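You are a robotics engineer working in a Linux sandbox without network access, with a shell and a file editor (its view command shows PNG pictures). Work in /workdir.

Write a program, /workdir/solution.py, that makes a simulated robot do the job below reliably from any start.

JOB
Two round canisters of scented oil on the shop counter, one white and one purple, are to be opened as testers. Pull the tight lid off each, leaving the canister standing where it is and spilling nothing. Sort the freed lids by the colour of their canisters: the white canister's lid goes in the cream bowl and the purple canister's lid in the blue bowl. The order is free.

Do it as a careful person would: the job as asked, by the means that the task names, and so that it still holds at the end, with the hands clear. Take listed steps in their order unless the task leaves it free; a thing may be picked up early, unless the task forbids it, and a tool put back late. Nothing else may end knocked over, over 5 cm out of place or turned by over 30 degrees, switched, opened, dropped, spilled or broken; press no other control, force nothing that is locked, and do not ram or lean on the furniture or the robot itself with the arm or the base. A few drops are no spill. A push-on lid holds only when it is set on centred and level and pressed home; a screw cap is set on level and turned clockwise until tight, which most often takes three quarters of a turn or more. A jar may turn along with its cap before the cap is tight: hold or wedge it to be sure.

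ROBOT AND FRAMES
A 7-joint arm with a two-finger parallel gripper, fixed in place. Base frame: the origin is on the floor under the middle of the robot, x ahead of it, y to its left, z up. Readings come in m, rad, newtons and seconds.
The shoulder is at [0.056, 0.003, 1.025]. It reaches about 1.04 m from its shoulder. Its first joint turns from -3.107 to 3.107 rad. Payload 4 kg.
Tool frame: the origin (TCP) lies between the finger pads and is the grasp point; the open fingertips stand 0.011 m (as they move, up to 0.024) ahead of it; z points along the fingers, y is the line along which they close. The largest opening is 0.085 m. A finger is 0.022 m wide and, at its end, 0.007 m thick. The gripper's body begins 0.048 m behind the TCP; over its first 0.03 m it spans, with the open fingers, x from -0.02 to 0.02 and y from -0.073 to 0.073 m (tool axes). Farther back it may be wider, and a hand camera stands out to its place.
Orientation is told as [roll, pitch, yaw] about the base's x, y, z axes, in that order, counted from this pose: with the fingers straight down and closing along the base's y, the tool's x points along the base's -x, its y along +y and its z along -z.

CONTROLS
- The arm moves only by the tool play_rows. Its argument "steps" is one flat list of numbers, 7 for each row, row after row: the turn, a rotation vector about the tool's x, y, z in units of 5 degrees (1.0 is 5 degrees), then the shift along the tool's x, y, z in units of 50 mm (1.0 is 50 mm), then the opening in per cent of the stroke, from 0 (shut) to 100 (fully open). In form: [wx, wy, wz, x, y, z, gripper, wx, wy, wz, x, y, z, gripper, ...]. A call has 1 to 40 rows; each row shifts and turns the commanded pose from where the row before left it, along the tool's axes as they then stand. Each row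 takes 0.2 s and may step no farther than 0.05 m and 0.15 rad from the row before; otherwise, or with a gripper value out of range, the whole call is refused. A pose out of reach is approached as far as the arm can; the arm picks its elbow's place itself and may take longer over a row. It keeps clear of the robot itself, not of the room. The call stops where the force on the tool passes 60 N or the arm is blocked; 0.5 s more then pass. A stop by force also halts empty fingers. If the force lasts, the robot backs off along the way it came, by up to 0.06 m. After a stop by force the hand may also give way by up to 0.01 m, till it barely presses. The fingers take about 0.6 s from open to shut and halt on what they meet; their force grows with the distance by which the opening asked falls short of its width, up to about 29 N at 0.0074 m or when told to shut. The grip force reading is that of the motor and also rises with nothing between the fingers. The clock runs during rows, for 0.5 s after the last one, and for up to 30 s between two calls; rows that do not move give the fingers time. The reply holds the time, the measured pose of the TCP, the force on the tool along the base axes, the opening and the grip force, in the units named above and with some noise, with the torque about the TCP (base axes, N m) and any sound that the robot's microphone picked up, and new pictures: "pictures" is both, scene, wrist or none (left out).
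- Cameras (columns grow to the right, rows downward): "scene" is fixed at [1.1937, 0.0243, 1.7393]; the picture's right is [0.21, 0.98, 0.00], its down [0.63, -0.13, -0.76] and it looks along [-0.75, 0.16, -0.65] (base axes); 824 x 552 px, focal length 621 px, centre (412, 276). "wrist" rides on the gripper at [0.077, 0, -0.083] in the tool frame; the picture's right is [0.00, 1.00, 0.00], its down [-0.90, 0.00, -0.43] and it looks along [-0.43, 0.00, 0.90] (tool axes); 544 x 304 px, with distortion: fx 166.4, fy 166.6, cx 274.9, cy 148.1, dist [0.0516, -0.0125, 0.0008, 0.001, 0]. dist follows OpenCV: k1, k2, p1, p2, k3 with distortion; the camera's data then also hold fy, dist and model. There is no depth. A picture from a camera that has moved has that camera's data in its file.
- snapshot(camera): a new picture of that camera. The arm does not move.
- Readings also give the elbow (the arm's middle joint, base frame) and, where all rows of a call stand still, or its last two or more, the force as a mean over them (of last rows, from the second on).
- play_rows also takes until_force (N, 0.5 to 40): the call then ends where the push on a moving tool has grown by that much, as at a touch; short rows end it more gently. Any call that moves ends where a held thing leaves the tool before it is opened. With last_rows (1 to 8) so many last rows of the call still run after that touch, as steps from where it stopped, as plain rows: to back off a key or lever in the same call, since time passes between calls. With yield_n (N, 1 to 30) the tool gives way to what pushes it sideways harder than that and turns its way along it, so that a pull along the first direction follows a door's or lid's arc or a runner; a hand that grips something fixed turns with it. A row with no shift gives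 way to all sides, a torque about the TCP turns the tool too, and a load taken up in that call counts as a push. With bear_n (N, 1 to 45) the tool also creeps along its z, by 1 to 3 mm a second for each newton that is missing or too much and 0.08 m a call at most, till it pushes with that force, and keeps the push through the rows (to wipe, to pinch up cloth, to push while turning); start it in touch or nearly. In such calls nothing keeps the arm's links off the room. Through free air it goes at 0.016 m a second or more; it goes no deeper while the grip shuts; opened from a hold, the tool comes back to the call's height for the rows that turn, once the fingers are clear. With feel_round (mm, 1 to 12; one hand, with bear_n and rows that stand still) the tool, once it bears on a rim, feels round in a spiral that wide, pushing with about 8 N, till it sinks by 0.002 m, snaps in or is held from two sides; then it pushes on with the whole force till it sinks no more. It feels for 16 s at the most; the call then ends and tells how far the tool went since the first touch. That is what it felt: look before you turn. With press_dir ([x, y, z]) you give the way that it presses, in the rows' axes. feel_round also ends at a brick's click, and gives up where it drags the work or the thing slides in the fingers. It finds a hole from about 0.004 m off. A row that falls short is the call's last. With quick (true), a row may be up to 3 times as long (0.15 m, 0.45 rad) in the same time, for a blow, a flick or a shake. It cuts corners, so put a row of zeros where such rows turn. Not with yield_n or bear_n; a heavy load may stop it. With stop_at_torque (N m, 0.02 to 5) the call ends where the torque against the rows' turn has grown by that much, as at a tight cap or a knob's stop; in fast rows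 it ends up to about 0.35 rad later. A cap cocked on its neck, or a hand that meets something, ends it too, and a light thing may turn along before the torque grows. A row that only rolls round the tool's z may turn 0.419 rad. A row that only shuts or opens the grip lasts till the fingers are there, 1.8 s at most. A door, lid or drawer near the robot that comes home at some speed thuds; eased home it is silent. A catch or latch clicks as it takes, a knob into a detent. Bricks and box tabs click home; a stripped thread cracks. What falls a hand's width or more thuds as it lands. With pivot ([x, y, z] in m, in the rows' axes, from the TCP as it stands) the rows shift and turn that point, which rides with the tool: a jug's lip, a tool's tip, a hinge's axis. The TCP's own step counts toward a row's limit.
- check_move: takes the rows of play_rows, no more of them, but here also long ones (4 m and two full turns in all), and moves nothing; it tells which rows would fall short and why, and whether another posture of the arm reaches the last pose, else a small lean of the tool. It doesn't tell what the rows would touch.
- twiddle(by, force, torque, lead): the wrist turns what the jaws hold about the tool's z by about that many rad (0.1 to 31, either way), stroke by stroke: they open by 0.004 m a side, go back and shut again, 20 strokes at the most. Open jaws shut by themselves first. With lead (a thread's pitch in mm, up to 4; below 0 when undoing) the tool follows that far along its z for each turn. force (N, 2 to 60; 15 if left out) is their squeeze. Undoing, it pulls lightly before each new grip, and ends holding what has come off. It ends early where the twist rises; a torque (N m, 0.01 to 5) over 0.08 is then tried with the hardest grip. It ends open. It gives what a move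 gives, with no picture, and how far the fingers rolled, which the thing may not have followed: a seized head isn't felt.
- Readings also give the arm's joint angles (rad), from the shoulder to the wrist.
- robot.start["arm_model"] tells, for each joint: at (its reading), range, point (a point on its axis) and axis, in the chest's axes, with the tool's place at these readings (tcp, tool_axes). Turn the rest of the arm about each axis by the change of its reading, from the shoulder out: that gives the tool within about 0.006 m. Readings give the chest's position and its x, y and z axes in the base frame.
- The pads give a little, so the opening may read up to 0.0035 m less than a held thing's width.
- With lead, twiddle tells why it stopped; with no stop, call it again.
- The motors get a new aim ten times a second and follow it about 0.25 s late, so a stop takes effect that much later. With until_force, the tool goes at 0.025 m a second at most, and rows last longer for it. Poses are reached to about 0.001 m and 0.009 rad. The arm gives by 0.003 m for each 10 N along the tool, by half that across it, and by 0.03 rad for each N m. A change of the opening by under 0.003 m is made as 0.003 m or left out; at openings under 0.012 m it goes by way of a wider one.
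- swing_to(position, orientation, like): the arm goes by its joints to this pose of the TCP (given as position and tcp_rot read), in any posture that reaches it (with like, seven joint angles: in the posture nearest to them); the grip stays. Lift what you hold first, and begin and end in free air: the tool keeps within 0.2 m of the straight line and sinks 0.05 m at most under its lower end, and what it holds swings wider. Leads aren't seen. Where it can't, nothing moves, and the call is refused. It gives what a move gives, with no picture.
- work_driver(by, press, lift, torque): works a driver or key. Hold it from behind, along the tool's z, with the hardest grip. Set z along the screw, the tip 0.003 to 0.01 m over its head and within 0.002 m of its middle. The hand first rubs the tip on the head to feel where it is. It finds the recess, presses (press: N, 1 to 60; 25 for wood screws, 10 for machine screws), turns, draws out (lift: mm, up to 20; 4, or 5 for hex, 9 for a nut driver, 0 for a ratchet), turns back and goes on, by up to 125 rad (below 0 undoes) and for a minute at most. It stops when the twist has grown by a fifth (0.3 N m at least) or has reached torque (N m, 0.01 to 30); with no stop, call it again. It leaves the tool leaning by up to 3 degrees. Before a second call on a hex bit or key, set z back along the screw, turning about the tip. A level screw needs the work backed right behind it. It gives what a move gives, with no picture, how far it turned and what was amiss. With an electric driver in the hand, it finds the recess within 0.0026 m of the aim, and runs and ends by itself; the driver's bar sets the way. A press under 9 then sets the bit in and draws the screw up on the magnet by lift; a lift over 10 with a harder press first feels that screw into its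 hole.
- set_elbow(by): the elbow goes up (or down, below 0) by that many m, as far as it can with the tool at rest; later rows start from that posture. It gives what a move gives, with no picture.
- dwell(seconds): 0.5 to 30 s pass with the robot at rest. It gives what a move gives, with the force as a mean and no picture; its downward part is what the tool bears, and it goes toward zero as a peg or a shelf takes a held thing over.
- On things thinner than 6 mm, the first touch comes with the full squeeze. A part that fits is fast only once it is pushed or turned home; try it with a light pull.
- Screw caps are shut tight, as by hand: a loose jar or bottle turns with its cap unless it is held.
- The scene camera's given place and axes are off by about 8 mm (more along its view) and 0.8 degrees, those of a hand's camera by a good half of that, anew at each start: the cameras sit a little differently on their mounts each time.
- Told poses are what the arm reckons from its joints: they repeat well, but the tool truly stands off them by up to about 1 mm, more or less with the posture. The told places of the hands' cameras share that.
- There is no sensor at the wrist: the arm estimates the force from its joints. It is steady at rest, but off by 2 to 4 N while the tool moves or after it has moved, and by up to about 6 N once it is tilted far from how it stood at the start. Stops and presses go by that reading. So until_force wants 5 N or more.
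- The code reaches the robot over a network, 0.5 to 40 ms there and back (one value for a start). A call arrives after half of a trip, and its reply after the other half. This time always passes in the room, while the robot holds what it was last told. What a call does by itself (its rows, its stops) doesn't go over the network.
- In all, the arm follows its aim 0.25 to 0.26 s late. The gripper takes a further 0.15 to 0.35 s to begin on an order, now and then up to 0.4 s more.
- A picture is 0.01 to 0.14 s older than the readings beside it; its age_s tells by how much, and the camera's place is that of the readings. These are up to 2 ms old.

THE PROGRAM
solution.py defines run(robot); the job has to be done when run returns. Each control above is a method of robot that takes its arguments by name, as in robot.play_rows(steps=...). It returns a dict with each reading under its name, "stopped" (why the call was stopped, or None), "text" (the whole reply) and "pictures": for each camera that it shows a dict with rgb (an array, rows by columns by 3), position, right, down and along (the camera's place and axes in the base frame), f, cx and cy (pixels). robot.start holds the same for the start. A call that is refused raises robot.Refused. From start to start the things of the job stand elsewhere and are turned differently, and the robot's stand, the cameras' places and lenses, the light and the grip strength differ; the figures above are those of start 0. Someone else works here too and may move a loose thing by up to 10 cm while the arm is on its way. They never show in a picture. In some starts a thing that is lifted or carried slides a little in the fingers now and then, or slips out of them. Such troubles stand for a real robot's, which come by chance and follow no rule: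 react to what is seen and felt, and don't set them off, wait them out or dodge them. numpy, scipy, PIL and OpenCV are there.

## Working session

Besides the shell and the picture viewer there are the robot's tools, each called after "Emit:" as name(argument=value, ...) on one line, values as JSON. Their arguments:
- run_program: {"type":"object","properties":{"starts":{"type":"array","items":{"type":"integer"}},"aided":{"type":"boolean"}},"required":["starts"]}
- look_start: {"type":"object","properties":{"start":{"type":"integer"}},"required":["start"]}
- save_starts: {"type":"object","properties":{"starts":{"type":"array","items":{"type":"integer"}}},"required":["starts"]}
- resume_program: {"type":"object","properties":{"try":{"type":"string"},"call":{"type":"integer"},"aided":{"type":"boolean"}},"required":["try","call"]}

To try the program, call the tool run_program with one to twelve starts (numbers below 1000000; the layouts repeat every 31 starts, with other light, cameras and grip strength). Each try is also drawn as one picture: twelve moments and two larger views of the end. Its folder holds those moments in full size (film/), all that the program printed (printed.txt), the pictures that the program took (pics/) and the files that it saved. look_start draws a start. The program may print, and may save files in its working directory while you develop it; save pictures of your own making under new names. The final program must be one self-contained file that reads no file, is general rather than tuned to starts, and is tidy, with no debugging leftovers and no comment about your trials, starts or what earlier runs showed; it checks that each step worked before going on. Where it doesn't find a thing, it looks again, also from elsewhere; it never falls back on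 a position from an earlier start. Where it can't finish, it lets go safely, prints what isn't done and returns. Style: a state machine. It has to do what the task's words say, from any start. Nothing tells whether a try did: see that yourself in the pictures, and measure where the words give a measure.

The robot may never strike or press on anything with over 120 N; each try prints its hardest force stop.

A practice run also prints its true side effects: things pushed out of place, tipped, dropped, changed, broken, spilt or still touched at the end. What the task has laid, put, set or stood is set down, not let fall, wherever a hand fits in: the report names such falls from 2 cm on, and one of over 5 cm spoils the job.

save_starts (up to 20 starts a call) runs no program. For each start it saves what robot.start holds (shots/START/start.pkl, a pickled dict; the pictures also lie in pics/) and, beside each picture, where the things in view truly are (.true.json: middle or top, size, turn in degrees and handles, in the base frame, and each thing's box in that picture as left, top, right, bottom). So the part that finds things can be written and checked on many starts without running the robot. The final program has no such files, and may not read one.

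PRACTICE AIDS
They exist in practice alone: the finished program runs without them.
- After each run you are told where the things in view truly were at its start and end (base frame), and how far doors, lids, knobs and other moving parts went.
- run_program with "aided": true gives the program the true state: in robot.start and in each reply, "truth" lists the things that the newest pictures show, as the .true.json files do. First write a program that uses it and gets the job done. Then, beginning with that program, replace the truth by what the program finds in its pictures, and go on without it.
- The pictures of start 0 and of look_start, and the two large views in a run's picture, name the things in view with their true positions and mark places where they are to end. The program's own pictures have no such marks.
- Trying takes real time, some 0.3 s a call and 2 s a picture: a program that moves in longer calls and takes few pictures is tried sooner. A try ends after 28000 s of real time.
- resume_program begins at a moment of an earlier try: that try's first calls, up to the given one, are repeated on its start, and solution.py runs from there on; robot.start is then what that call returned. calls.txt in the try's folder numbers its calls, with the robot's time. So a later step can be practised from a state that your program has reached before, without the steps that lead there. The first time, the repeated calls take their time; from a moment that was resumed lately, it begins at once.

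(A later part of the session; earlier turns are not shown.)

Emit:
run_program(starts=[11,16,17,18,19,21,22,23], aided=true)

```text
start 11: the program ran to its end; ended at 104 s after 76 calls; force stops 0; side effects: none; picture: runs/023_start11/film.png
truly, at the start (base frame, m): lidded canister middle [0.397, 0.671, 1.128], turned -6.0 degrees; canister lid middle [0.397, 0.671, 1.173], turned -6.0 degrees; mixing bowl middle [0.42, 0.531, 1.104], turned -143.0 degrees; lidded canister middle [0.255, 0.648, 1.128], turned 30.0 degrees; canister lid middle [0.255, 0.648, 1.173], turned 30.0 degrees; mixing bowl middle [0.329, 0.37, 1.104], turned -12.0 degrees
truly, at the end (base frame, m): lidded canister middle [0.398, 0.672, 1.128], turned -7.0 degrees; canister lid middle [0.419, 0.531, 1.107], turned -14.0 degrees; mixing bowl middle [0.42, 0.531, 1.104], turned -143.0 degrees; lidded canister middle [0.254, 0.65, 1.128], turned 29.0 degrees; canister lid middle [0.329, 0.369, 1.107], turned 11.0 degrees; mixing bowl middle [0.329, 0.37, 1.104], turned -12.0 degrees; marker cap middle [0.122, 0.571, 1.206], turned -180.0 degrees; marker cap middle [0.096, 0.571, 1.206], turned -180.0 degrees; marker pen middle [0.122, 0.57, 1.151], turned -180.0 degrees; marker pen middle [0.096, 0.57, 1.151], turned -180.0 degrees; pen pot middle [0.108, 0.57, 1.135], turned 170.0 degrees; marker cap middle [0.02, 0.625, 1.27], turned 180.0 degrees; marker cap middle [0.107, 0.671, 1.206], turned -180.0 degrees; marker cap middle [0.081, 0.671, 1.206], turned -180.0 degrees; marker pen middle [0.019, 0.636, 1.183], turned 180.0 degrees; marker pen middle [0.107, 0.67, 1.151], turned -180.0 degrees
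Both canisters are open and each lid lies in its bowl.

start 16: the program ran to its end; ended at 102 s after 71 calls; force stops 0; side effects: none; picture: runs/023_start16/film.png
truly, at the start (base frame, m): lidded canister middle [0.222, -0.761, 1.128], turned 113.0 degrees; canister lid middle [0.222, -0.761, 1.173], turned 113.0 degrees; mixing bowl middle [0.069, -0.71, 1.104], turned 125.0 degrees; lidded canister middle [0.326, -0.68, 1.128], turned 60.0 degrees; canister lid middle [0.326, -0.68, 1.173], turned 60.0 degrees; mixing bowl middle [0.114, -0.507, 1.104], turned -67.0 degrees; tip cup middle [0.623, -0.439, 1.129], turned 45.0 degrees; marker pen middle [0.534, -0.509, 1.183], turned 45.0 degrees; marker pen middle [0.569, -0.507, 1.151], turned 45.0 degrees; marker pen middle [0.433, -0.516, 1.151], turned 45.0 degrees; pen pot middle [0.561, -0.515, 1.129], turned 35.0 degrees; marker cap middle [0.57, -0.508, 1.206], turned 45.0 degrees; marker cap middle [0.433, -0.517, 1.206], turned 45.0 degrees; marker cap middle [0.525, -0.501, 1.27], turned 45.0 degrees; pen pot middle [0.424, -0.525, 1.135], turned 35.0 degrees; marker cap middle [0.415, -0.535, 1.206], turned 45.0 degrees
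truly, at the end (base frame, m): lidded canister middle [0.223, -0.76, 1.128], turned 113.0 degrees; canister lid middle [0.07, -0.709, 1.107], turned 71.0 degrees; mixing bowl middle [0.069, -0.71, 1.104], turned 125.0 degrees; lidded canister middle [0.328, -0.68, 1.128], turned 58.0 degrees; canister lid middle [0.113, -0.505, 1.108], turned 46.0 degrees; mixing bowl middle [0.114, -0.507, 1.104], turned -67.0 degrees; marker cap middle [0.415, -0.535, 1.206], turned 45.0 degrees; marker cap middle [0.433, -0.517, 1.206], turned 45.0 degrees; marker pen middle [0.414, -0.535, 1.151], turned 45.0 degrees; marker pen middle [0.433, -0.516, 1.151], turned 45.0 degrees; pen pot middle [0.424, -0.525, 1.135], turned 35.0 degrees; marker cap middle [0.525, -0.501, 1.27], turned 45.0 degrees; marker cap middle [0.496, -0.595, 1.206], turned 45.0 degrees; marker cap middle [0.515, -0.577, 1.206], turned 45.0 degrees
Both canisters are open and each lid lies in its bowl.

start 17: the program ran to its end; ended at 122 s after 77 calls; force stops 0; side effects: none; picture: runs/023_start17/film.png
truly, at the start (base frame, m): lidded canister middle [0.766, 0.196, 1.128], turned -7.0 degrees; canister lid middle [0.766, 0.196, 1.173], turned -7.0 degrees; mixing bowl middle [0.803, -0.043, 1.104], turned -46.0 degrees; lidded canister middle [0.619, 0.211, 1.128], turned 144.0 degrees; canister lid middle [0.619, 0.211, 1.173], turned 144.0 degrees; mixing bowl middle [0.569, 0.053, 1.104], turned 155.0 degrees; pen pot middle [0.509, 0.297, 1.135], turned 125.0 degrees; marker cap middle [0.52, 0.288, 1.206], turned 135.0 degrees; marker cap middle [0.501, 0.306, 1.206], turned 135.0 degrees; marker pen middle [0.58, 0.368, 1.151], turned 135.0 degrees; pen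 pot middle [0.57, 0.378, 1.129], turned 125.0 degrees; marker cap middle [0.58, 0.368, 1.206], turned 135.0 degrees; marker pen middle [0.561, 0.386, 1.151], turned 135.0 degrees; marker cap middle [0.562, 0.387, 1.206], turned 135.0 degrees; marker pen middle [0.494, 0.406, 1.183], turned 135.0 degrees; marker cap middle [0.486, 0.397, 1.27], turned 135.0 degrees
truly, at the end (base frame, m): lidded canister middle [0.769, 0.194, 1.128], turned -7.0 degrees; canister lid middle [0.804, -0.044, 1.108], turned -29.0 degrees; mixing bowl middle [0.803, -0.043, 1.104], turned -46.0 degrees; lidded canister middle [0.62, 0.208, 1.128], turned 146.0 degrees; canister lid middle [0.568, 0.052, 1.107], turned 153.0 degrees; mixing bowl middle [0.569, 0.053, 1.104], turned 155.0 degrees; marker cap middle [0.52, 0.288, 1.206], turned 135.0 degrees; marker cap middle [0.501, 0.306, 1.206], turned 135.0 degrees; marker pen middle [0.519, 0.287, 1.151], turned 135.0 degrees; marker pen middle [0.501, 0.305, 1.151], turned 135.0 degrees; marker cap middle [0.486, 0.397, 1.27], turned 135.0 degrees; pen pot middle [0.509, 0.297, 1.135], turned 125.0 degrees; marker cap middle [0.58, 0.368, 1.206], turned 135.0 degrees; marker cap middle [0.562, 0.387, 1.206], turned 135.0 degrees; marker pen middle [0.494, 0.406, 1.183], turned 135.0 degrees; marker pen middle [0.58, 0.368, 1.151], turned 135.0 degrees
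Both canisters are open and each lid lies in its bowl.

start 18: the program ran to its end; ended at 103 s after 71 calls; force stops 0; side effects: none; picture: runs/023_start18/film.png
truly, at the start (base frame, m): lidded canister middle [0.516, -0.526, 1.128], turned -57.0 degrees; canister lid middle [0.516, -0.526, 1.173], turned -57.0 degrees; mixing bowl middle [0.471, -0.706, 1.104], turned 64.0 degrees; lidded canister middle [0.584, -0.319, 1.128], turned -140.0 degrees; canister lid middle [0.584, -0.319, 1.173], turned -140.0 degrees; mixing bowl middle [0.434, -0.369, 1.104], turned 100.0 degrees; marker pen middle [0.62, -0.176, 1.151], turned 90.0 degrees; pen pot middle [0.62, -0.188, 1.135], turned 80.0 degrees; marker pen middle [0.62, -0.202, 1.151], turned 90.0 degrees; marker cap middle [0.621, -0.176, 1.206], turned 90.0 degrees; marker cap middle [0.621, -0.202, 1.206], turned 90.0 degrees; pen pot middle [0.71, -0.086, 1.129], turned 80.0 degrees; marker cap middle [0.675, -0.101, 1.27], turned 90.0 degrees; tip cup middle [0.7, 0.012, 1.129], turned 90.0 degrees; pen pot middle [0.72, -0.173, 1.129], turned 80.0 degrees
truly, at the end (base frame, m): lidded canister middle [0.516, -0.525, 1.128], turned -57.0 degrees; canister lid middle [0.471, -0.706, 1.107], turned -67.0 degrees; mixing bowl middle [0.471, -0.706, 1.104], turned 64.0 degrees; lidded canister middle [0.585, -0.319, 1.128], turned -140.0 degrees; canister lid middle [0.43, -0.37, 1.108], turned -178.0 degrees; mixing bowl middle [0.434, -0.369, 1.104], turned 100.0 degrees; marker cap middle [0.621, -0.202, 1.206], turned 90.0 degrees; marker cap middle [0.621, -0.176, 1.206], turned 90.0 degrees; marker pen middle [0.62, -0.202, 1.151], turned 90.0 degrees; marker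 pen middle [0.62, -0.176, 1.151], turned 90.0 degrees; pen pot middle [0.62, -0.188, 1.135], turned 80.0 degrees; marker cap middle [0.675, -0.101, 1.27], turned 90.0 degrees; marker cap middle [0.721, -0.187, 1.206], turned 90.0 degrees; marker cap middle [0.721, -0.161, 1.206], turned 90.0 degrees
Both canisters are open and each lid lies in its bowl.

start 19: the program ran to its end; ended at 103 s after 71 calls; force stops 0; side effects: none; picture: runs/023_start19/film.png
truly, at the start (base frame, m): lidded canister middle [0.578, -0.454, 1.128], turned 74.0 degrees; canister lid middle [0.578, -0.454, 1.173], turned 74.0 degrees; mixing bowl middle [0.433, -0.584, 1.104], turned -47.0 degrees; lidded canister middle [0.555, -0.208, 1.128], turned 61.0 degrees; canister lid middle [0.555, -0.208, 1.173], turned 61.0 degrees; mixing bowl middle [0.415, -0.415, 1.104], turned 158.0 degrees; pen pot middle [0.52, -0.05, 1.135], turned 80.0 degrees; marker pen middle [0.52, -0.038, 1.151], turned 90.0 degrees; marker cap middle [0.521, -0.038, 1.206], turned 90.0 degrees; marker cap middle [0.521, -0.064, 1.206], turned 90.0 degrees; marker pen middle [0.587, 0.038, 1.183], turned 90.0 degrees; pen pot middle [0.62, -0.036, 1.129], turned 80.0 degrees; marker pen middle [0.62, -0.05, 1.151], turned 90.0 degrees; marker pen middle [0.62, -0.024, 1.151], turned 90.0 degrees; pen pot middle [0.61, 0.052, 1.129], turned 80.0 degrees; marker cap middle [0.575, 0.037, 1.27], turned 90.0 degrees
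truly, at the end (base frame, m): lidded canister middle [0.579, -0.455, 1.128], turned 73.0 degrees; canister lid middle [0.434, -0.584, 1.107], turned 56.0 degrees; mixing bowl middle [0.433, -0.584, 1.104], turned -47.0 degrees; lidded canister middle [0.557, -0.207, 1.128], turned 60.0 degrees; canister lid middle [0.415, -0.415, 1.107], turned 32.0 degrees; mixing bowl middle [0.415, -0.415, 1.104], turned 158.0 degrees; marker cap middle [0.521, -0.064, 1.206], turned 90.0 degrees; marker cap middle [0.521, -0.038, 1.206], turned 90.0 degrees; marker pen middle [0.52, -0.038, 1.151], turned 90.0 degrees; pen pot middle [0.52, -0.05, 1.135], turned 80.0 degrees; marker cap middle [0.575, 0.037, 1.27], turned 90.0 degrees; marker cap middle [0.621, -0.05, 1.206], turned 90.0 degrees; marker cap middle [0.621, -0.024, 1.206], turned 90.0 degrees; marker pen middle [0.62, -0.05, 1.151], turned 90.0 degrees; marker pen middle [0.587, 0.038, 1.183], turned 90.0 degrees; marker pen middle [0.62, -0.024, 1.151], turned 90.0 degrees
Both canisters are open and each lid lies in its bowl.

start 21: the program ran to its end; ended at 102 s after 71 calls; force stops 0; side effects: none; picture: runs/023_start21/film.png
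truly, at the start (base frame, m): lidded canister middle [0.72, 0.185, 1.128], turned 174.0 degrees; canister lid middle [0.72, 0.185, 1.173], turned 174.0 degrees; mixing bowl middle [0.745, -0.009, 1.104], turned 33.0 degrees; lidded canister middle [0.542, 0.238, 1.128], turned -16.0 degrees; canister lid middle [0.542, 0.238, 1.173], turned -16.0 degrees; mixing bowl middle [0.525, 0.028, 1.104], turned 90.0 degrees; marker pen middle [0.494, 0.313, 1.151], turned 135.0 degrees; small glass middle [0.911, -0.034, 1.119], turned 135.0 degrees; marker cap middle [0.494, 0.313, 1.206], turned 135.0 degrees; pen pot middle [0.484, 0.322, 1.135], turned 125.0 degrees
truly, at the end (base frame, m): lidded canister middle [0.721, 0.187, 1.128], turned 174.0 degrees; canister lid middle [0.743, -0.009, 1.107], turned 156.0 degrees; mixing bowl middle [0.745, -0.009, 1.104], turned 33.0 degrees; lidded canister middle [0.54, 0.24, 1.128], turned -16.0 degrees; canister lid middle [0.524, 0.027, 1.107], turned -97.0 degrees; mixing bowl middle [0.525, 0.028, 1.104], turned 90.0 degrees; marker cap middle [0.494, 0.313, 1.206], turned 135.0 degrees; marker cap middle [0.476, 0.331, 1.206], turned 135.0 degrees; marker pen middle [0.494, 0.313, 1.151], turned 135.0 degrees; marker pen middle [0.475, 0.331, 1.151], turned 135.0 degrees; pen pot middle [0.484, 0.322, 1.135], turned 125.0 degrees; marker cap middle [0.461, 0.423, 1.27], turned 135.0 degrees; marker cap middle [0.555, 0.394, 1.206], turned 135.0 degrees; marker cap middle [0.537, 0.412, 1.206], turned 135.0 degrees; marker pen middle [0.469, 0.431, 1.183], turned 135.0 degrees; marker pen middle [0.554, 0.393, 1.151], turned 135.0 degrees
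Both canisters are open and each lid lies in its bowl.

start 22: the program ran to its end; ended at 103 s after 71 calls; force stops 0; side effects: none; picture: runs/023_start22/film.png
truly, at the start (base frame, m): lidded canister middle [0.881, 0.103, 1.128], turned -122.0 degrees; canister lid middle [0.881, 0.103, 1.173], turned -122.0 degrees; mixing bowl middle [0.779, -0.049, 1.104], turned -158.0 degrees; lidded canister middle [0.672, 0.284, 1.128], turned -22.0 degrees; canister lid middle [0.672, 0.284, 1.173], turned -22.0 degrees; mixing bowl middle [0.582, 0.122, 1.104], turned -19.0 degrees; pen pot middle [0.508, 0.298, 1.135], turned 125.0 degrees; marker cap middle [0.519, 0.288, 1.206], turned 135.0 degrees; marker pen middle [0.5, 0.306, 1.151], turned 135.0 degrees; marker cap middle [0.5, 0.307, 1.206], turned 135.0 degrees; marker pen middle [0.578, 0.369, 1.151], turned 135.0 degrees; pen pot middle [0.569, 0.379, 1.129], turned 125.0 degrees; marker cap middle [0.579, 0.37, 1.206], turned 135.0 degrees; marker pen middle [0.56, 0.387, 1.151], turned 135.0 degrees; marker cap middle [0.561, 0.388, 1.206], turned 135.0 degrees; marker pen middle [0.494, 0.407, 1.183], turned 135.0 degrees
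truly, at the end (base frame, m): lidded canister middle [0.881, 0.104, 1.128], turned -120.0 degrees; canister lid middle [0.778, -0.05, 1.107], turned -130.0 degrees; mixing bowl middle [0.779, -0.049, 1.104], turned -158.0 degrees; lidded canister middle [0.672, 0.285, 1.128], turned -24.0 degrees; canister lid middle [0.58, 0.122, 1.108], turned -53.0 degrees; mixing bowl middle [0.582, 0.122, 1.104], turned -19.0 degrees; marker cap middle [0.519, 0.288, 1.206], turned 135.0 degrees; marker cap middle [0.5, 0.307, 1.206], turned 135.0 degrees; marker pen middle [0.518, 0.288, 1.151], turned 135.0 degrees; marker pen middle [0.5, 0.306, 1.151], turned 135.0 degrees; marker cap middle [0.485, 0.398, 1.27], turned 135.0 degrees; pen pot middle [0.508, 0.298, 1.135], turned 125.0 degrees; marker cap middle [0.579, 0.37, 1.206], turned 135.0 degrees; marker cap middle [0.561, 0.388, 1.206], turned 135.0 degrees; marker pen middle [0.578, 0.369, 1.151], turned 135.0 degrees; marker pen middle [0.494, 0.407, 1.183], turned 135.0 degrees
Both canisters are open and each lid lies in its bowl.

start 23: the program ran to its end; ended at 108 s after 73 calls; force stops 0; side effects: none; picture: runs/023_start23/film.png
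truly, at the start (base frame, m): lidded canister middle [0.815, 0.069, 1.128], turned 100.0 degrees; canister lid middle [0.815, 0.069, 1.173], turned 100.0 degrees; mixing bowl middle [0.807, -0.172, 1.104], turned -65.0 degrees; lidded canister middle [0.699, 0.156, 1.128], turned -134.0 degrees; canister lid middle [0.699, 0.156, 1.173], turned -134.0 degrees; mixing bowl middle [0.583, -0.052, 1.104], turned 116.0 degrees; pen pot middle [0.589, 0.217, 1.135], turned 125.0 degrees; marker cap middle [0.581, 0.226, 1.206], turned 135.0 degrees; marker cap middle [0.599, 0.208, 1.206], turned 135.0 degrees; marker pen middle [0.573, 0.327, 1.183], turned 135.0 degrees; marker cap middle [0.565, 0.318, 1.27], turned 135.0 degrees; pen pot middle [0.649, 0.298, 1.129], turned 125.0 degrees; pen pot middle [0.58, 0.354, 1.129], turned 125.0 degrees; marker pen middle [0.571, 0.362, 1.151], turned 135.0 degrees; marker cap middle [0.66, 0.289, 1.206], turned 135.0 degrees; marker cap middle [0.641, 0.307, 1.206], turned 135.0 degrees
truly, at the end (base frame, m): lidded canister middle [0.815, 0.071, 1.128], turned 100.0 degrees; canister lid middle [0.806, -0.171, 1.107], turned 84.0 degrees; mixing bowl middle [0.807, -0.172, 1.104], turned -65.0 degrees; lidded canister middle [0.7, 0.155, 1.128], turned -134.0 degrees; canister lid middle [0.583, -0.052, 1.108], turned -154.0 degrees; mixing bowl middle [0.583, -0.052, 1.104], turned 117.0 degrees; marker cap middle [0.599, 0.208, 1.206], turned 135.0 degrees; marker cap middle [0.581, 0.226, 1.206], turned 135.0 degrees; marker pen middle [0.599, 0.207, 1.151], turned 135.0 degrees; marker cap middle [0.565, 0.318, 1.27], turned 135.0 degrees; marker pen middle [0.581, 0.226, 1.151], turned 135.0 degrees; pen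 pot middle [0.589, 0.217, 1.135], turned 125.0 degrees; marker cap middle [0.66, 0.289, 1.206], turned 135.0 degrees; marker cap middle [0.641, 0.307, 1.206], turned 135.0 degrees; marker pen middle [0.573, 0.327, 1.183], turned 135.0 degrees; marker cap middle [0.572, 0.363, 1.206], turned 135.0 degrees
Both canisters are open and each lid lies in its bowl.
```

```bash
cd /workdir && wc -l src/*.py && cat src/a_head.py src/b_see.py
```

```text
  101 src/a_head.py
  257 src/b_see.py
  167 src/c_move.py
  388 src/d_job.py
  913 total
"""Open the two oil canisters and sort their lids into the two bowls.

A straight pull lifts a canister along with its tight lid, so the lid is rocked
from side to side against the standing canister until it pops, and only then lifted.
Things are found as level circles of known size (lid tops, necks, bowl rims) in the
pictures of both cameras.  The job itself is the state machine `Job`.
"""
import itertools
from dataclasses import dataclass

import cv2
import numpy as np
from scipy.spatial.transform import Rotation

# The shop's things (m).
COUNTER = 1.079
LID_RADIUS, LID_HEIGHT = 0.038, 0.028
LID_TOP = COUNTER + 0.108
NECK_RADIUS, NECK_TOP = 0.034, COUNTER + 0.097
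BOWL_RADIUS, BOWL_RIM = 0.0572, COUNTER + 0.049
LID_TOP_IN_BOWL = COUNTER + 0.045
CLUTTER_TOP = COUNTER + 0.155
BOWL_FOR = {"white": "cream", "purple": "blue"}

# The robot (m).
SHOULDER = np.array([0.056, 0.003, 1.025])
UPPER_ARM, FOREARM, WRIST_TO_TCP = 0.421, 0.314, 0.31
WRIST_REACH = 0.718
STROKE = 0.085
MOST_ROWS = 40
CAMERA_DOUBT = 0.02    # how far a camera may stand from its told place
UP = np.array([0.0, 0.0, 1.0])
FINGERS_DOWN = np.diag([-1.0, 1.0, -1.0])


# ---------------------------------------------------------------- geometry

def turn(vector):
    return Rotation.from_rotvec(vector).as_matrix()


def heading(azimuth):
    return np.array([np.cos(azimuth), np.sin(azimuth), 0.0])


def bearing(point):
    """Azimuth of a point as seen from the shoulder."""
    return np.arctan2(point[1] - SHOULDER[1], point[0] - SHOULDER[0])


def at_height(point, z):
    return np.array([point[0], point[1], z])


def apart(a, b):
    """Level distance between two points."""
    return np.hypot(a[0] - b[0], a[1] - b[1])


def ring(centre, radius, angles):
    """Points of level circles, indexed by (radius..., angle, xyz)."""
    spokes = np.stack([np.cos(angles), np.sin(angles), np.zeros_like(angles)], -1)
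    return centre + np.asarray(radius)[..., None, None] * spokes


def tool_axes(azimuth, tilt):
    """Fingers tilted from straight down towards an azimuth, closing level, camera on top."""
    z = np.sin(tilt) * heading(azimuth) - np.cos(tilt) * UP
    x = np.cos(tilt) * heading(azimuth) + np.sin(tilt) * UP
    return np.column_stack([x, np.cross(z, x), z])


def box(x, y, z, spacing=np.inf):
    """Corners of a box, or a lattice through it when a spacing is given."""
    sides = [np.linspace(a, b, 2 + int(abs(b - a) / spacing)) for a, b in (x, y, z)]
    return np.array(list(itertools.product(*sides)))


def finger_boxes(gap, spacing=np.inf):
    """The parts of the hand that its own camera sees, in the tool frame."""
    half = gap / 2
    boxes = [box((-0.02, 0.02), (-0.04, 0.04), (-0.078, -0.05), spacing)]
    for side in (-1, 1):
        boxes += [box((-0.011, 0.011), (side * half, side * (half + 0.011)), (-0.027, 0.013), spacing),
                  box((-0.014, 0.014), (side * half, side * (half + 0.024)), (-0.045, -0.02), spacing),
                  box((-0.02, 0.02), (side * 0.03, side * 0.075), (-0.078, -0.036), spacing)]
    return boxes


def wrist_boxes(spacing=np.inf):
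    """The rest of the hand, in the tool frame: body, plug, cameras and wrist."""
    return [box((-0.036, 0.036), (-0.06, 0.06), (-0.1, -0.078), spacing),
            box((-0.065, -0.035), (-0.02, 0.02), (-0.135, -0.09), spacing),
            box((0.035, 0.1), (-0.047, 0.047), (-0.175, -0.078), spacing),
            box((-0.042, 0.042), (-0.042, 0.042), (-0.35, -0.1), spacing)]


def pose_of(reading):
    axes = Rotation.from_euler("xyz", reading["tcp_rot"]).as_matrix() @ FINGERS_DOWN
    return np.array(reading["position"]), axes


# ---------------------------------------------------------------- seeing

class View:
    """One picture with its camera, and a mask of what the robot leaves in sight."""

    def __init__(self, reading, camera, offset=np.zeros(3), held=None):
        """`offset` corrects the camera's place (tool frame for the wrist camera, else base
        frame); `held` are points of a thing in the hand, in the tool frame."""
        picture = reading["pictures"][camera]
        tcp, axes = pose_of(reading)
        self.camera = camera
        self.origin = picture["position"] + (axes @ offset if camera == "wrist" else offset)
        self.axes = np.column_stack([picture["right"], picture["down"], picture["along"]])
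        self.focal = np.array([picture["f"], picture.get("fy", picture["f"])])
        self.middle = np.array([picture["cx"], picture["cy"]]) - 0.5
        self.dist = picture.get("dist", np.zeros(5))

        logs = np.log(cv2.GaussianBlur(picture["rgb"].astype(np.float32), (0, 0), 0.7) + 8)
        red, green, blue = cv2.split(logs)
        self.light = (red + green + blue) / 3
        self.blue = blue - red
        self.violet = (red + blue) / 2 - green

        solids = finger_boxes(reading["finger_gap"]) + ([] if held is None else [held])
        if camera == "scene":
            solids += wrist_boxes()
        solids = [tcp + solid @ axes.T for solid in solids]
        if camera == "scene":
            joints = [SHOULDER + 0.15 * UP, np.array(reading["elbow"]), tcp - WRIST_TO_TCP * axes[:, 2]]
            cube = box(*[(-0.04, 0.04)] * 3)
            solids += [np.vstack([a + cube, b + cube]) for a, b in zip(joints, joints[1:])]
        covered = np.zeros(self.light.shape, np.uint8)
        for solid in solids:
            pixels = np.clip(self.project(solid), -4000, 4000).round().astype(np.int32)
            cv2.fillConvexPoly(covered, cv2.convexHull(pixels), 1)
        covered[[0, -1], :] = covered[:, [0, -1]] = 1
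        self.open = 1 - cv2.dilate(covered, np.ones((5, 5), np.uint8)).astype(np.float32)

    def project(self, points):
        local = (points - self.origin) @ self.axes
        depth = np.maximum(local[..., 2], 1e-3)
        x, y = local[..., 0] / depth, local[..., 1] / depth
        k1, k2, p1, p2, k3 = self.dist
        r2 = np.minimum(x * x + y * y, 4.0)
        xc, yc = np.clip(x, -2, 2), np.clip(y, -2, 2)
        radial = 1 + r2 * (k1 + r2 * (k2 + r2 * k3))
        u = x * radial + 2 * p1 * xc * yc + p2 * (r2 + 2 * xc * xc)
        v = y * radial + 2 * p2 * xc * yc + p1 * (r2 + 2 * yc * yc)
        return np.stack([u, v], -1) * self.focal + self.middle

    def sample(self, points, *images):
        """Values of the images at a 2-D array of points, and whether each point is in sight."""
        pixels = np.clip(self.project(points), -10, 10000).astype(np.float32)
        values = [cv2.remap(image, pixels, None, cv2.INTER_LINEAR, borderMode=cv2.BORDER_REPLICATE)
                  for image in images + (self.open,)]
        return values[:-1] + [values[-1] > 0.99]

    def colour(self, points):
        """Rows of (light, blue, violet) at those of the points that are in sight."""
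        *values, seen = self.sample(points, self.light, self.blue, self.violet)
        return np.stack(values, -1)[seen]

    def pixel_size(self, point):
        return (point - self.origin) @ self.axes[:, 2] / self.focal[0]

    def facing(self, point):
        """Azimuth from a point to the camera."""
        return np.arctan2(self.origin[1] - point[1], self.origin[0] - point[0])


@dataclass
class Circle:
    centre: np.ndarray
    radius: float
    seen: float      # share of the circle that is in sight
    support: float   # share of that part along which the picture has an edge


ANGLES = np.linspace(0, 2 * np.pi, 90, endpoint=False)


def is_outline(view, point, outwards):
    """Whether a bowl's rim stands against the background here; elsewhere its outer wall shows below it."""
    sight = view.origin - point
    return np.sum(outwards[..., :2] * sight[..., :2], axis=-1) < 0.35 * sight[..., 2]


def circle_votes(view, image, z, radius, near, within, bowl):
    """Likely centres of level circles at height z inside which the image is higher."""
    cell = 0.003
    steps = np.arange(-within - 1.3 * radius, within + 1.3 * radius, cell)
    dx, dy = np.meshgrid(steps, steps)
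    grid = np.stack([near[0] + dx, near[1] + dy, np.full_like(dx, z)], -1)
    flat, seen = view.sample(grid, image)
    flat = cv2.GaussianBlur(flat, (0, 0), 0.7)
    gy, gx = np.gradient(flat)
    slope = np.hypot(gx, gy) + 1e-6
    weight = seen / (slope + 0.015)
    if bowl:
        weight *= is_outline(view, grid, -np.stack([gx, gy], -1) / slope[..., None])

    span = np.arange(-int(radius / cell) - 3, int(radius / cell) + 4) * cell
    kx, ky = np.meshgrid(span, span)
    kr = np.hypot(kx, ky) + 1e-9
    band = np.exp(-0.5 * ((kr - radius) / (0.6 * cell)) ** 2)
    band /= band.sum()

    def spread(values, kernel):
        return cv2.filter2D(values.astype(np.float32), -1, kernel.astype(np.float32))

    votes = -spread(gx * weight, band * kx / kr) - spread(gy * weight, band * ky / kr)
    votes /= np.sqrt(np.maximum(spread(seen, band), 0.3))
    votes[np.hypot(dx, dy) > within] = 0
    peaks = (votes > 0.22) & (votes >= cv2.dilate(votes, np.ones((7, 7), np.uint8)))
    return grid[peaks][np.argsort(-votes[peaks])[:12]]


def fit_circle(view, image, centre, radius, bowl):
    """Fit a level circle to the edges near a guess, or return None."""
    pixel = view.pixel_size(centre)
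    spokes = ring(np.zeros(3), 1.0, ANGLES)
    outline = is_outline(view, centre + radius * spokes, spokes) if bowl else True
    give = 1.0 if bowl else 2.0
    centre, size = centre.copy(), radius
    tolerance = max(0.7 * pixel, 0.0016 if bowl else 0.0011)
    for window in tolerance * np.array([4.5, 3.0, 2.0, 2.0]):
        offsets = np.linspace(-window, window, 41)
        values, seen = view.sample(ring(centre, size + offsets, ANGLES), image)
        values = cv2.GaussianBlur(values, (1, 9), 0, sigmaY=2.0)
        fall = -np.gradient(values, offsets, axis=0) * pixel
        best = np.argmax(fall, axis=0)
        seen = seen[12:-8].all(axis=0) & outline
        edged = seen & (fall.max(axis=0) > 0.012) & (best > 1) & (best < len(offsets) - 2)
        if edged.sum() < 12:
            return None
        design = np.column_stack([spokes[edged, :2], np.ones(edged.sum())])
        found, step = offsets[best[edged]], np.zeros(3)
        for _ in range(6):
            weight = 1 / (1 + ((found - design @ step) / (0.6 * tolerance)) ** 2)
            step = np.linalg.lstsq(
                np.vstack([design * weight[:, None], [0, 0, 1 / give]]),
                np.append(found * weight, (radius - size) / give), rcond=None)[0]
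        centre[:2] += step[:2]
        size += step[2]
    close = np.abs(found - design @ step) < tolerance
    return Circle(centre, size, seen.mean(), close.sum() / seen.sum())


def find_circles(view, image, z, radius, near, within, least_seen, least_support, bowl=False):
    """Level circles of a known size and height, the best supported first."""
    circles = []
    for guess in circle_votes(view, image, z, radius, near, within, bowl):
        circle = fit_circle(view, image, guess, radius, bowl)
        slack = radius * (0.035 + CAMERA_DOUBT / np.linalg.norm(guess - view.origin)) + 0.3 * view.pixel_size(guess)
        if (circle and circle.seen >= least_seen and circle.support >= least_support
                and abs(circle.radius - radius) < slack):
            circles.append(circle)
    circles.sort(key=lambda c: -c.support * np.sqrt(c.seen))
    return [c for i, c in enumerate(circles)
            if all(apart(c.centre, better.centre) > radius for better in circles[:i])]


def against_surround(view, circle, inner):
    """Colours at some shares of a circle's radius, less the median colour beyond the circle."""
    far_side = view.facing(circle.centre) + np.pi + np.linspace(-2.0, 2.0, 40)
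    inside = view.colour(ring(circle.centre, circle.radius * np.array(inner), ANGLES))
    outside = view.colour(ring(circle.centre, circle.radius * np.array([1.15, 1.3, 1.5]), far_side))
    if min(len(inside), len(outside)) < 10:
        return None
    return inside - np.median(outside, axis=0)


def find_lids(view, z, near, within, shade=0.25):
    """Plain white discs of a lid's size at height z; `shade` is how much darker a part of one may be."""
    lids = []
    brightest = np.percentile(view.light, 99.8)
    for circle in find_circles(view, view.light, z, LID_RADIUS, near, within, 0.5, 0.72):
        face = view.colour(ring(circle.centre, circle.radius * np.linspace(0.1, 0.8, 6), ANGLES))
        if len(face) < 100:
            continue
        low, high = np.percentile(face[:, 0], [10, 90])
        if high > brightest - 0.15 - shade and high - low < shade:
            lids.append(circle)
    return lids


def body_colour(view, centre):
    """'purple' or 'white' for the canister under a point, or None if too little of it shows."""
    if apart(view.origin, centre) < 2 * LID_RADIUS:
        return None
    angles = view.facing(centre) + np.linspace(-0.9, 0.9, 15)
    wall = np.stack([ring(at_height(centre, COUNTER + height), LID_RADIUS, angles)
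                     for height in np.linspace(0.015, 0.07, 10)])
    colours = view.colour(wall)
    if len(colours) < 40:
        return None
    purple = np.mean(colours[:, 2] > 0.1)
    return "purple" if purple > 0.25 else "white" if purple < 0.1 else None


def find_canisters(view, near, within):
    """Lid tops of the closed canisters, by the canisters' colours."""
    found = {}
    for lid in find_lids(view, LID_TOP, near, within):
        found.setdefault(body_colour(view, lid.centre), lid.centre)
    found.pop(None, None)
    return found


def find_bowl(view, colour, near, within, least_seen=0.4):
    """Middle of the rim of the cream or the blue bowl, or None."""
    image, least_support = (view.light - view.blue, 0.8) if colour == "cream" else (2 * view.blue, 0.55)
    for circle in find_circles(view, image, BOWL_RIM, BOWL_RADIUS, near, within, least_seen, least_support, True):
        wall = against_surround(view, circle, [0.75, 0.82, 0.9])
        if wall is None:
            continue
        light, blue, violet = np.median(wall, axis=0)
        if colour == "cream":
            fits = blue < -0.03 and light > -0.15 and abs(violet) < 0.12
        else:
            fits = np.mean(wall[:, 1] > 0.1) > 0.7 and light < 0.2 and abs(violet) < 0.1
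        if fits:
            return circle.centre
    return None


def find_clutter(views, things):
    """Places at which every camera sees something tall and vividly coloured, the job's things aside."""
    dx, dy = np.meshgrid(np.arange(-1.0, 1.0, 0.0125), np.arange(-1.0, 1.0, 0.0125))
    grid = SHOULDER + np.stack([dx, dy, np.zeros_like(dx)], -1)
    possible = np.ones(dx.shape, bool)
    witnesses = np.zeros(dx.shape)
    for view in views:
        vivid = cv2.dilate((view.blue < -0.5).astype(np.float32), np.ones((3, 3), np.uint8))
        for height in (0.02, 0.05, 0.08):
            grid[..., 2] = COUNTER + height
            value, seen = view.sample(grid, vivid)
            possible &= ~seen | (value > 0.5)
            witnesses += seen
    places = grid[possible & (witnesses >= 3 * len(views) - 2)]
    return [place for place in places if all(apart(place, thing) > 0.05 for thing in things)]


def canister_rose(before, after, centre):
    """Whether the foot of a canister moved between two pictures of the scene camera."""
    angles = before.facing(centre) + np.linspace(-0.8, 0.8, 15)
    foot = np.stack([ring(at_height(centre, COUNTER + height), LID_RADIUS, angles)
                     for height in np.linspace(-0.012, 0.024, 19)])
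    old, seen_before = before.sample(foot, before.light)
    new, seen_after = after.sample(foot, after.light)
    seen = seen_before & seen_after
    if seen.mean() < 0.4:
        return False
    change = (new - old)[seen]
    return np.percentile(np.abs(change - np.median(change)), 85) > 0.15
```

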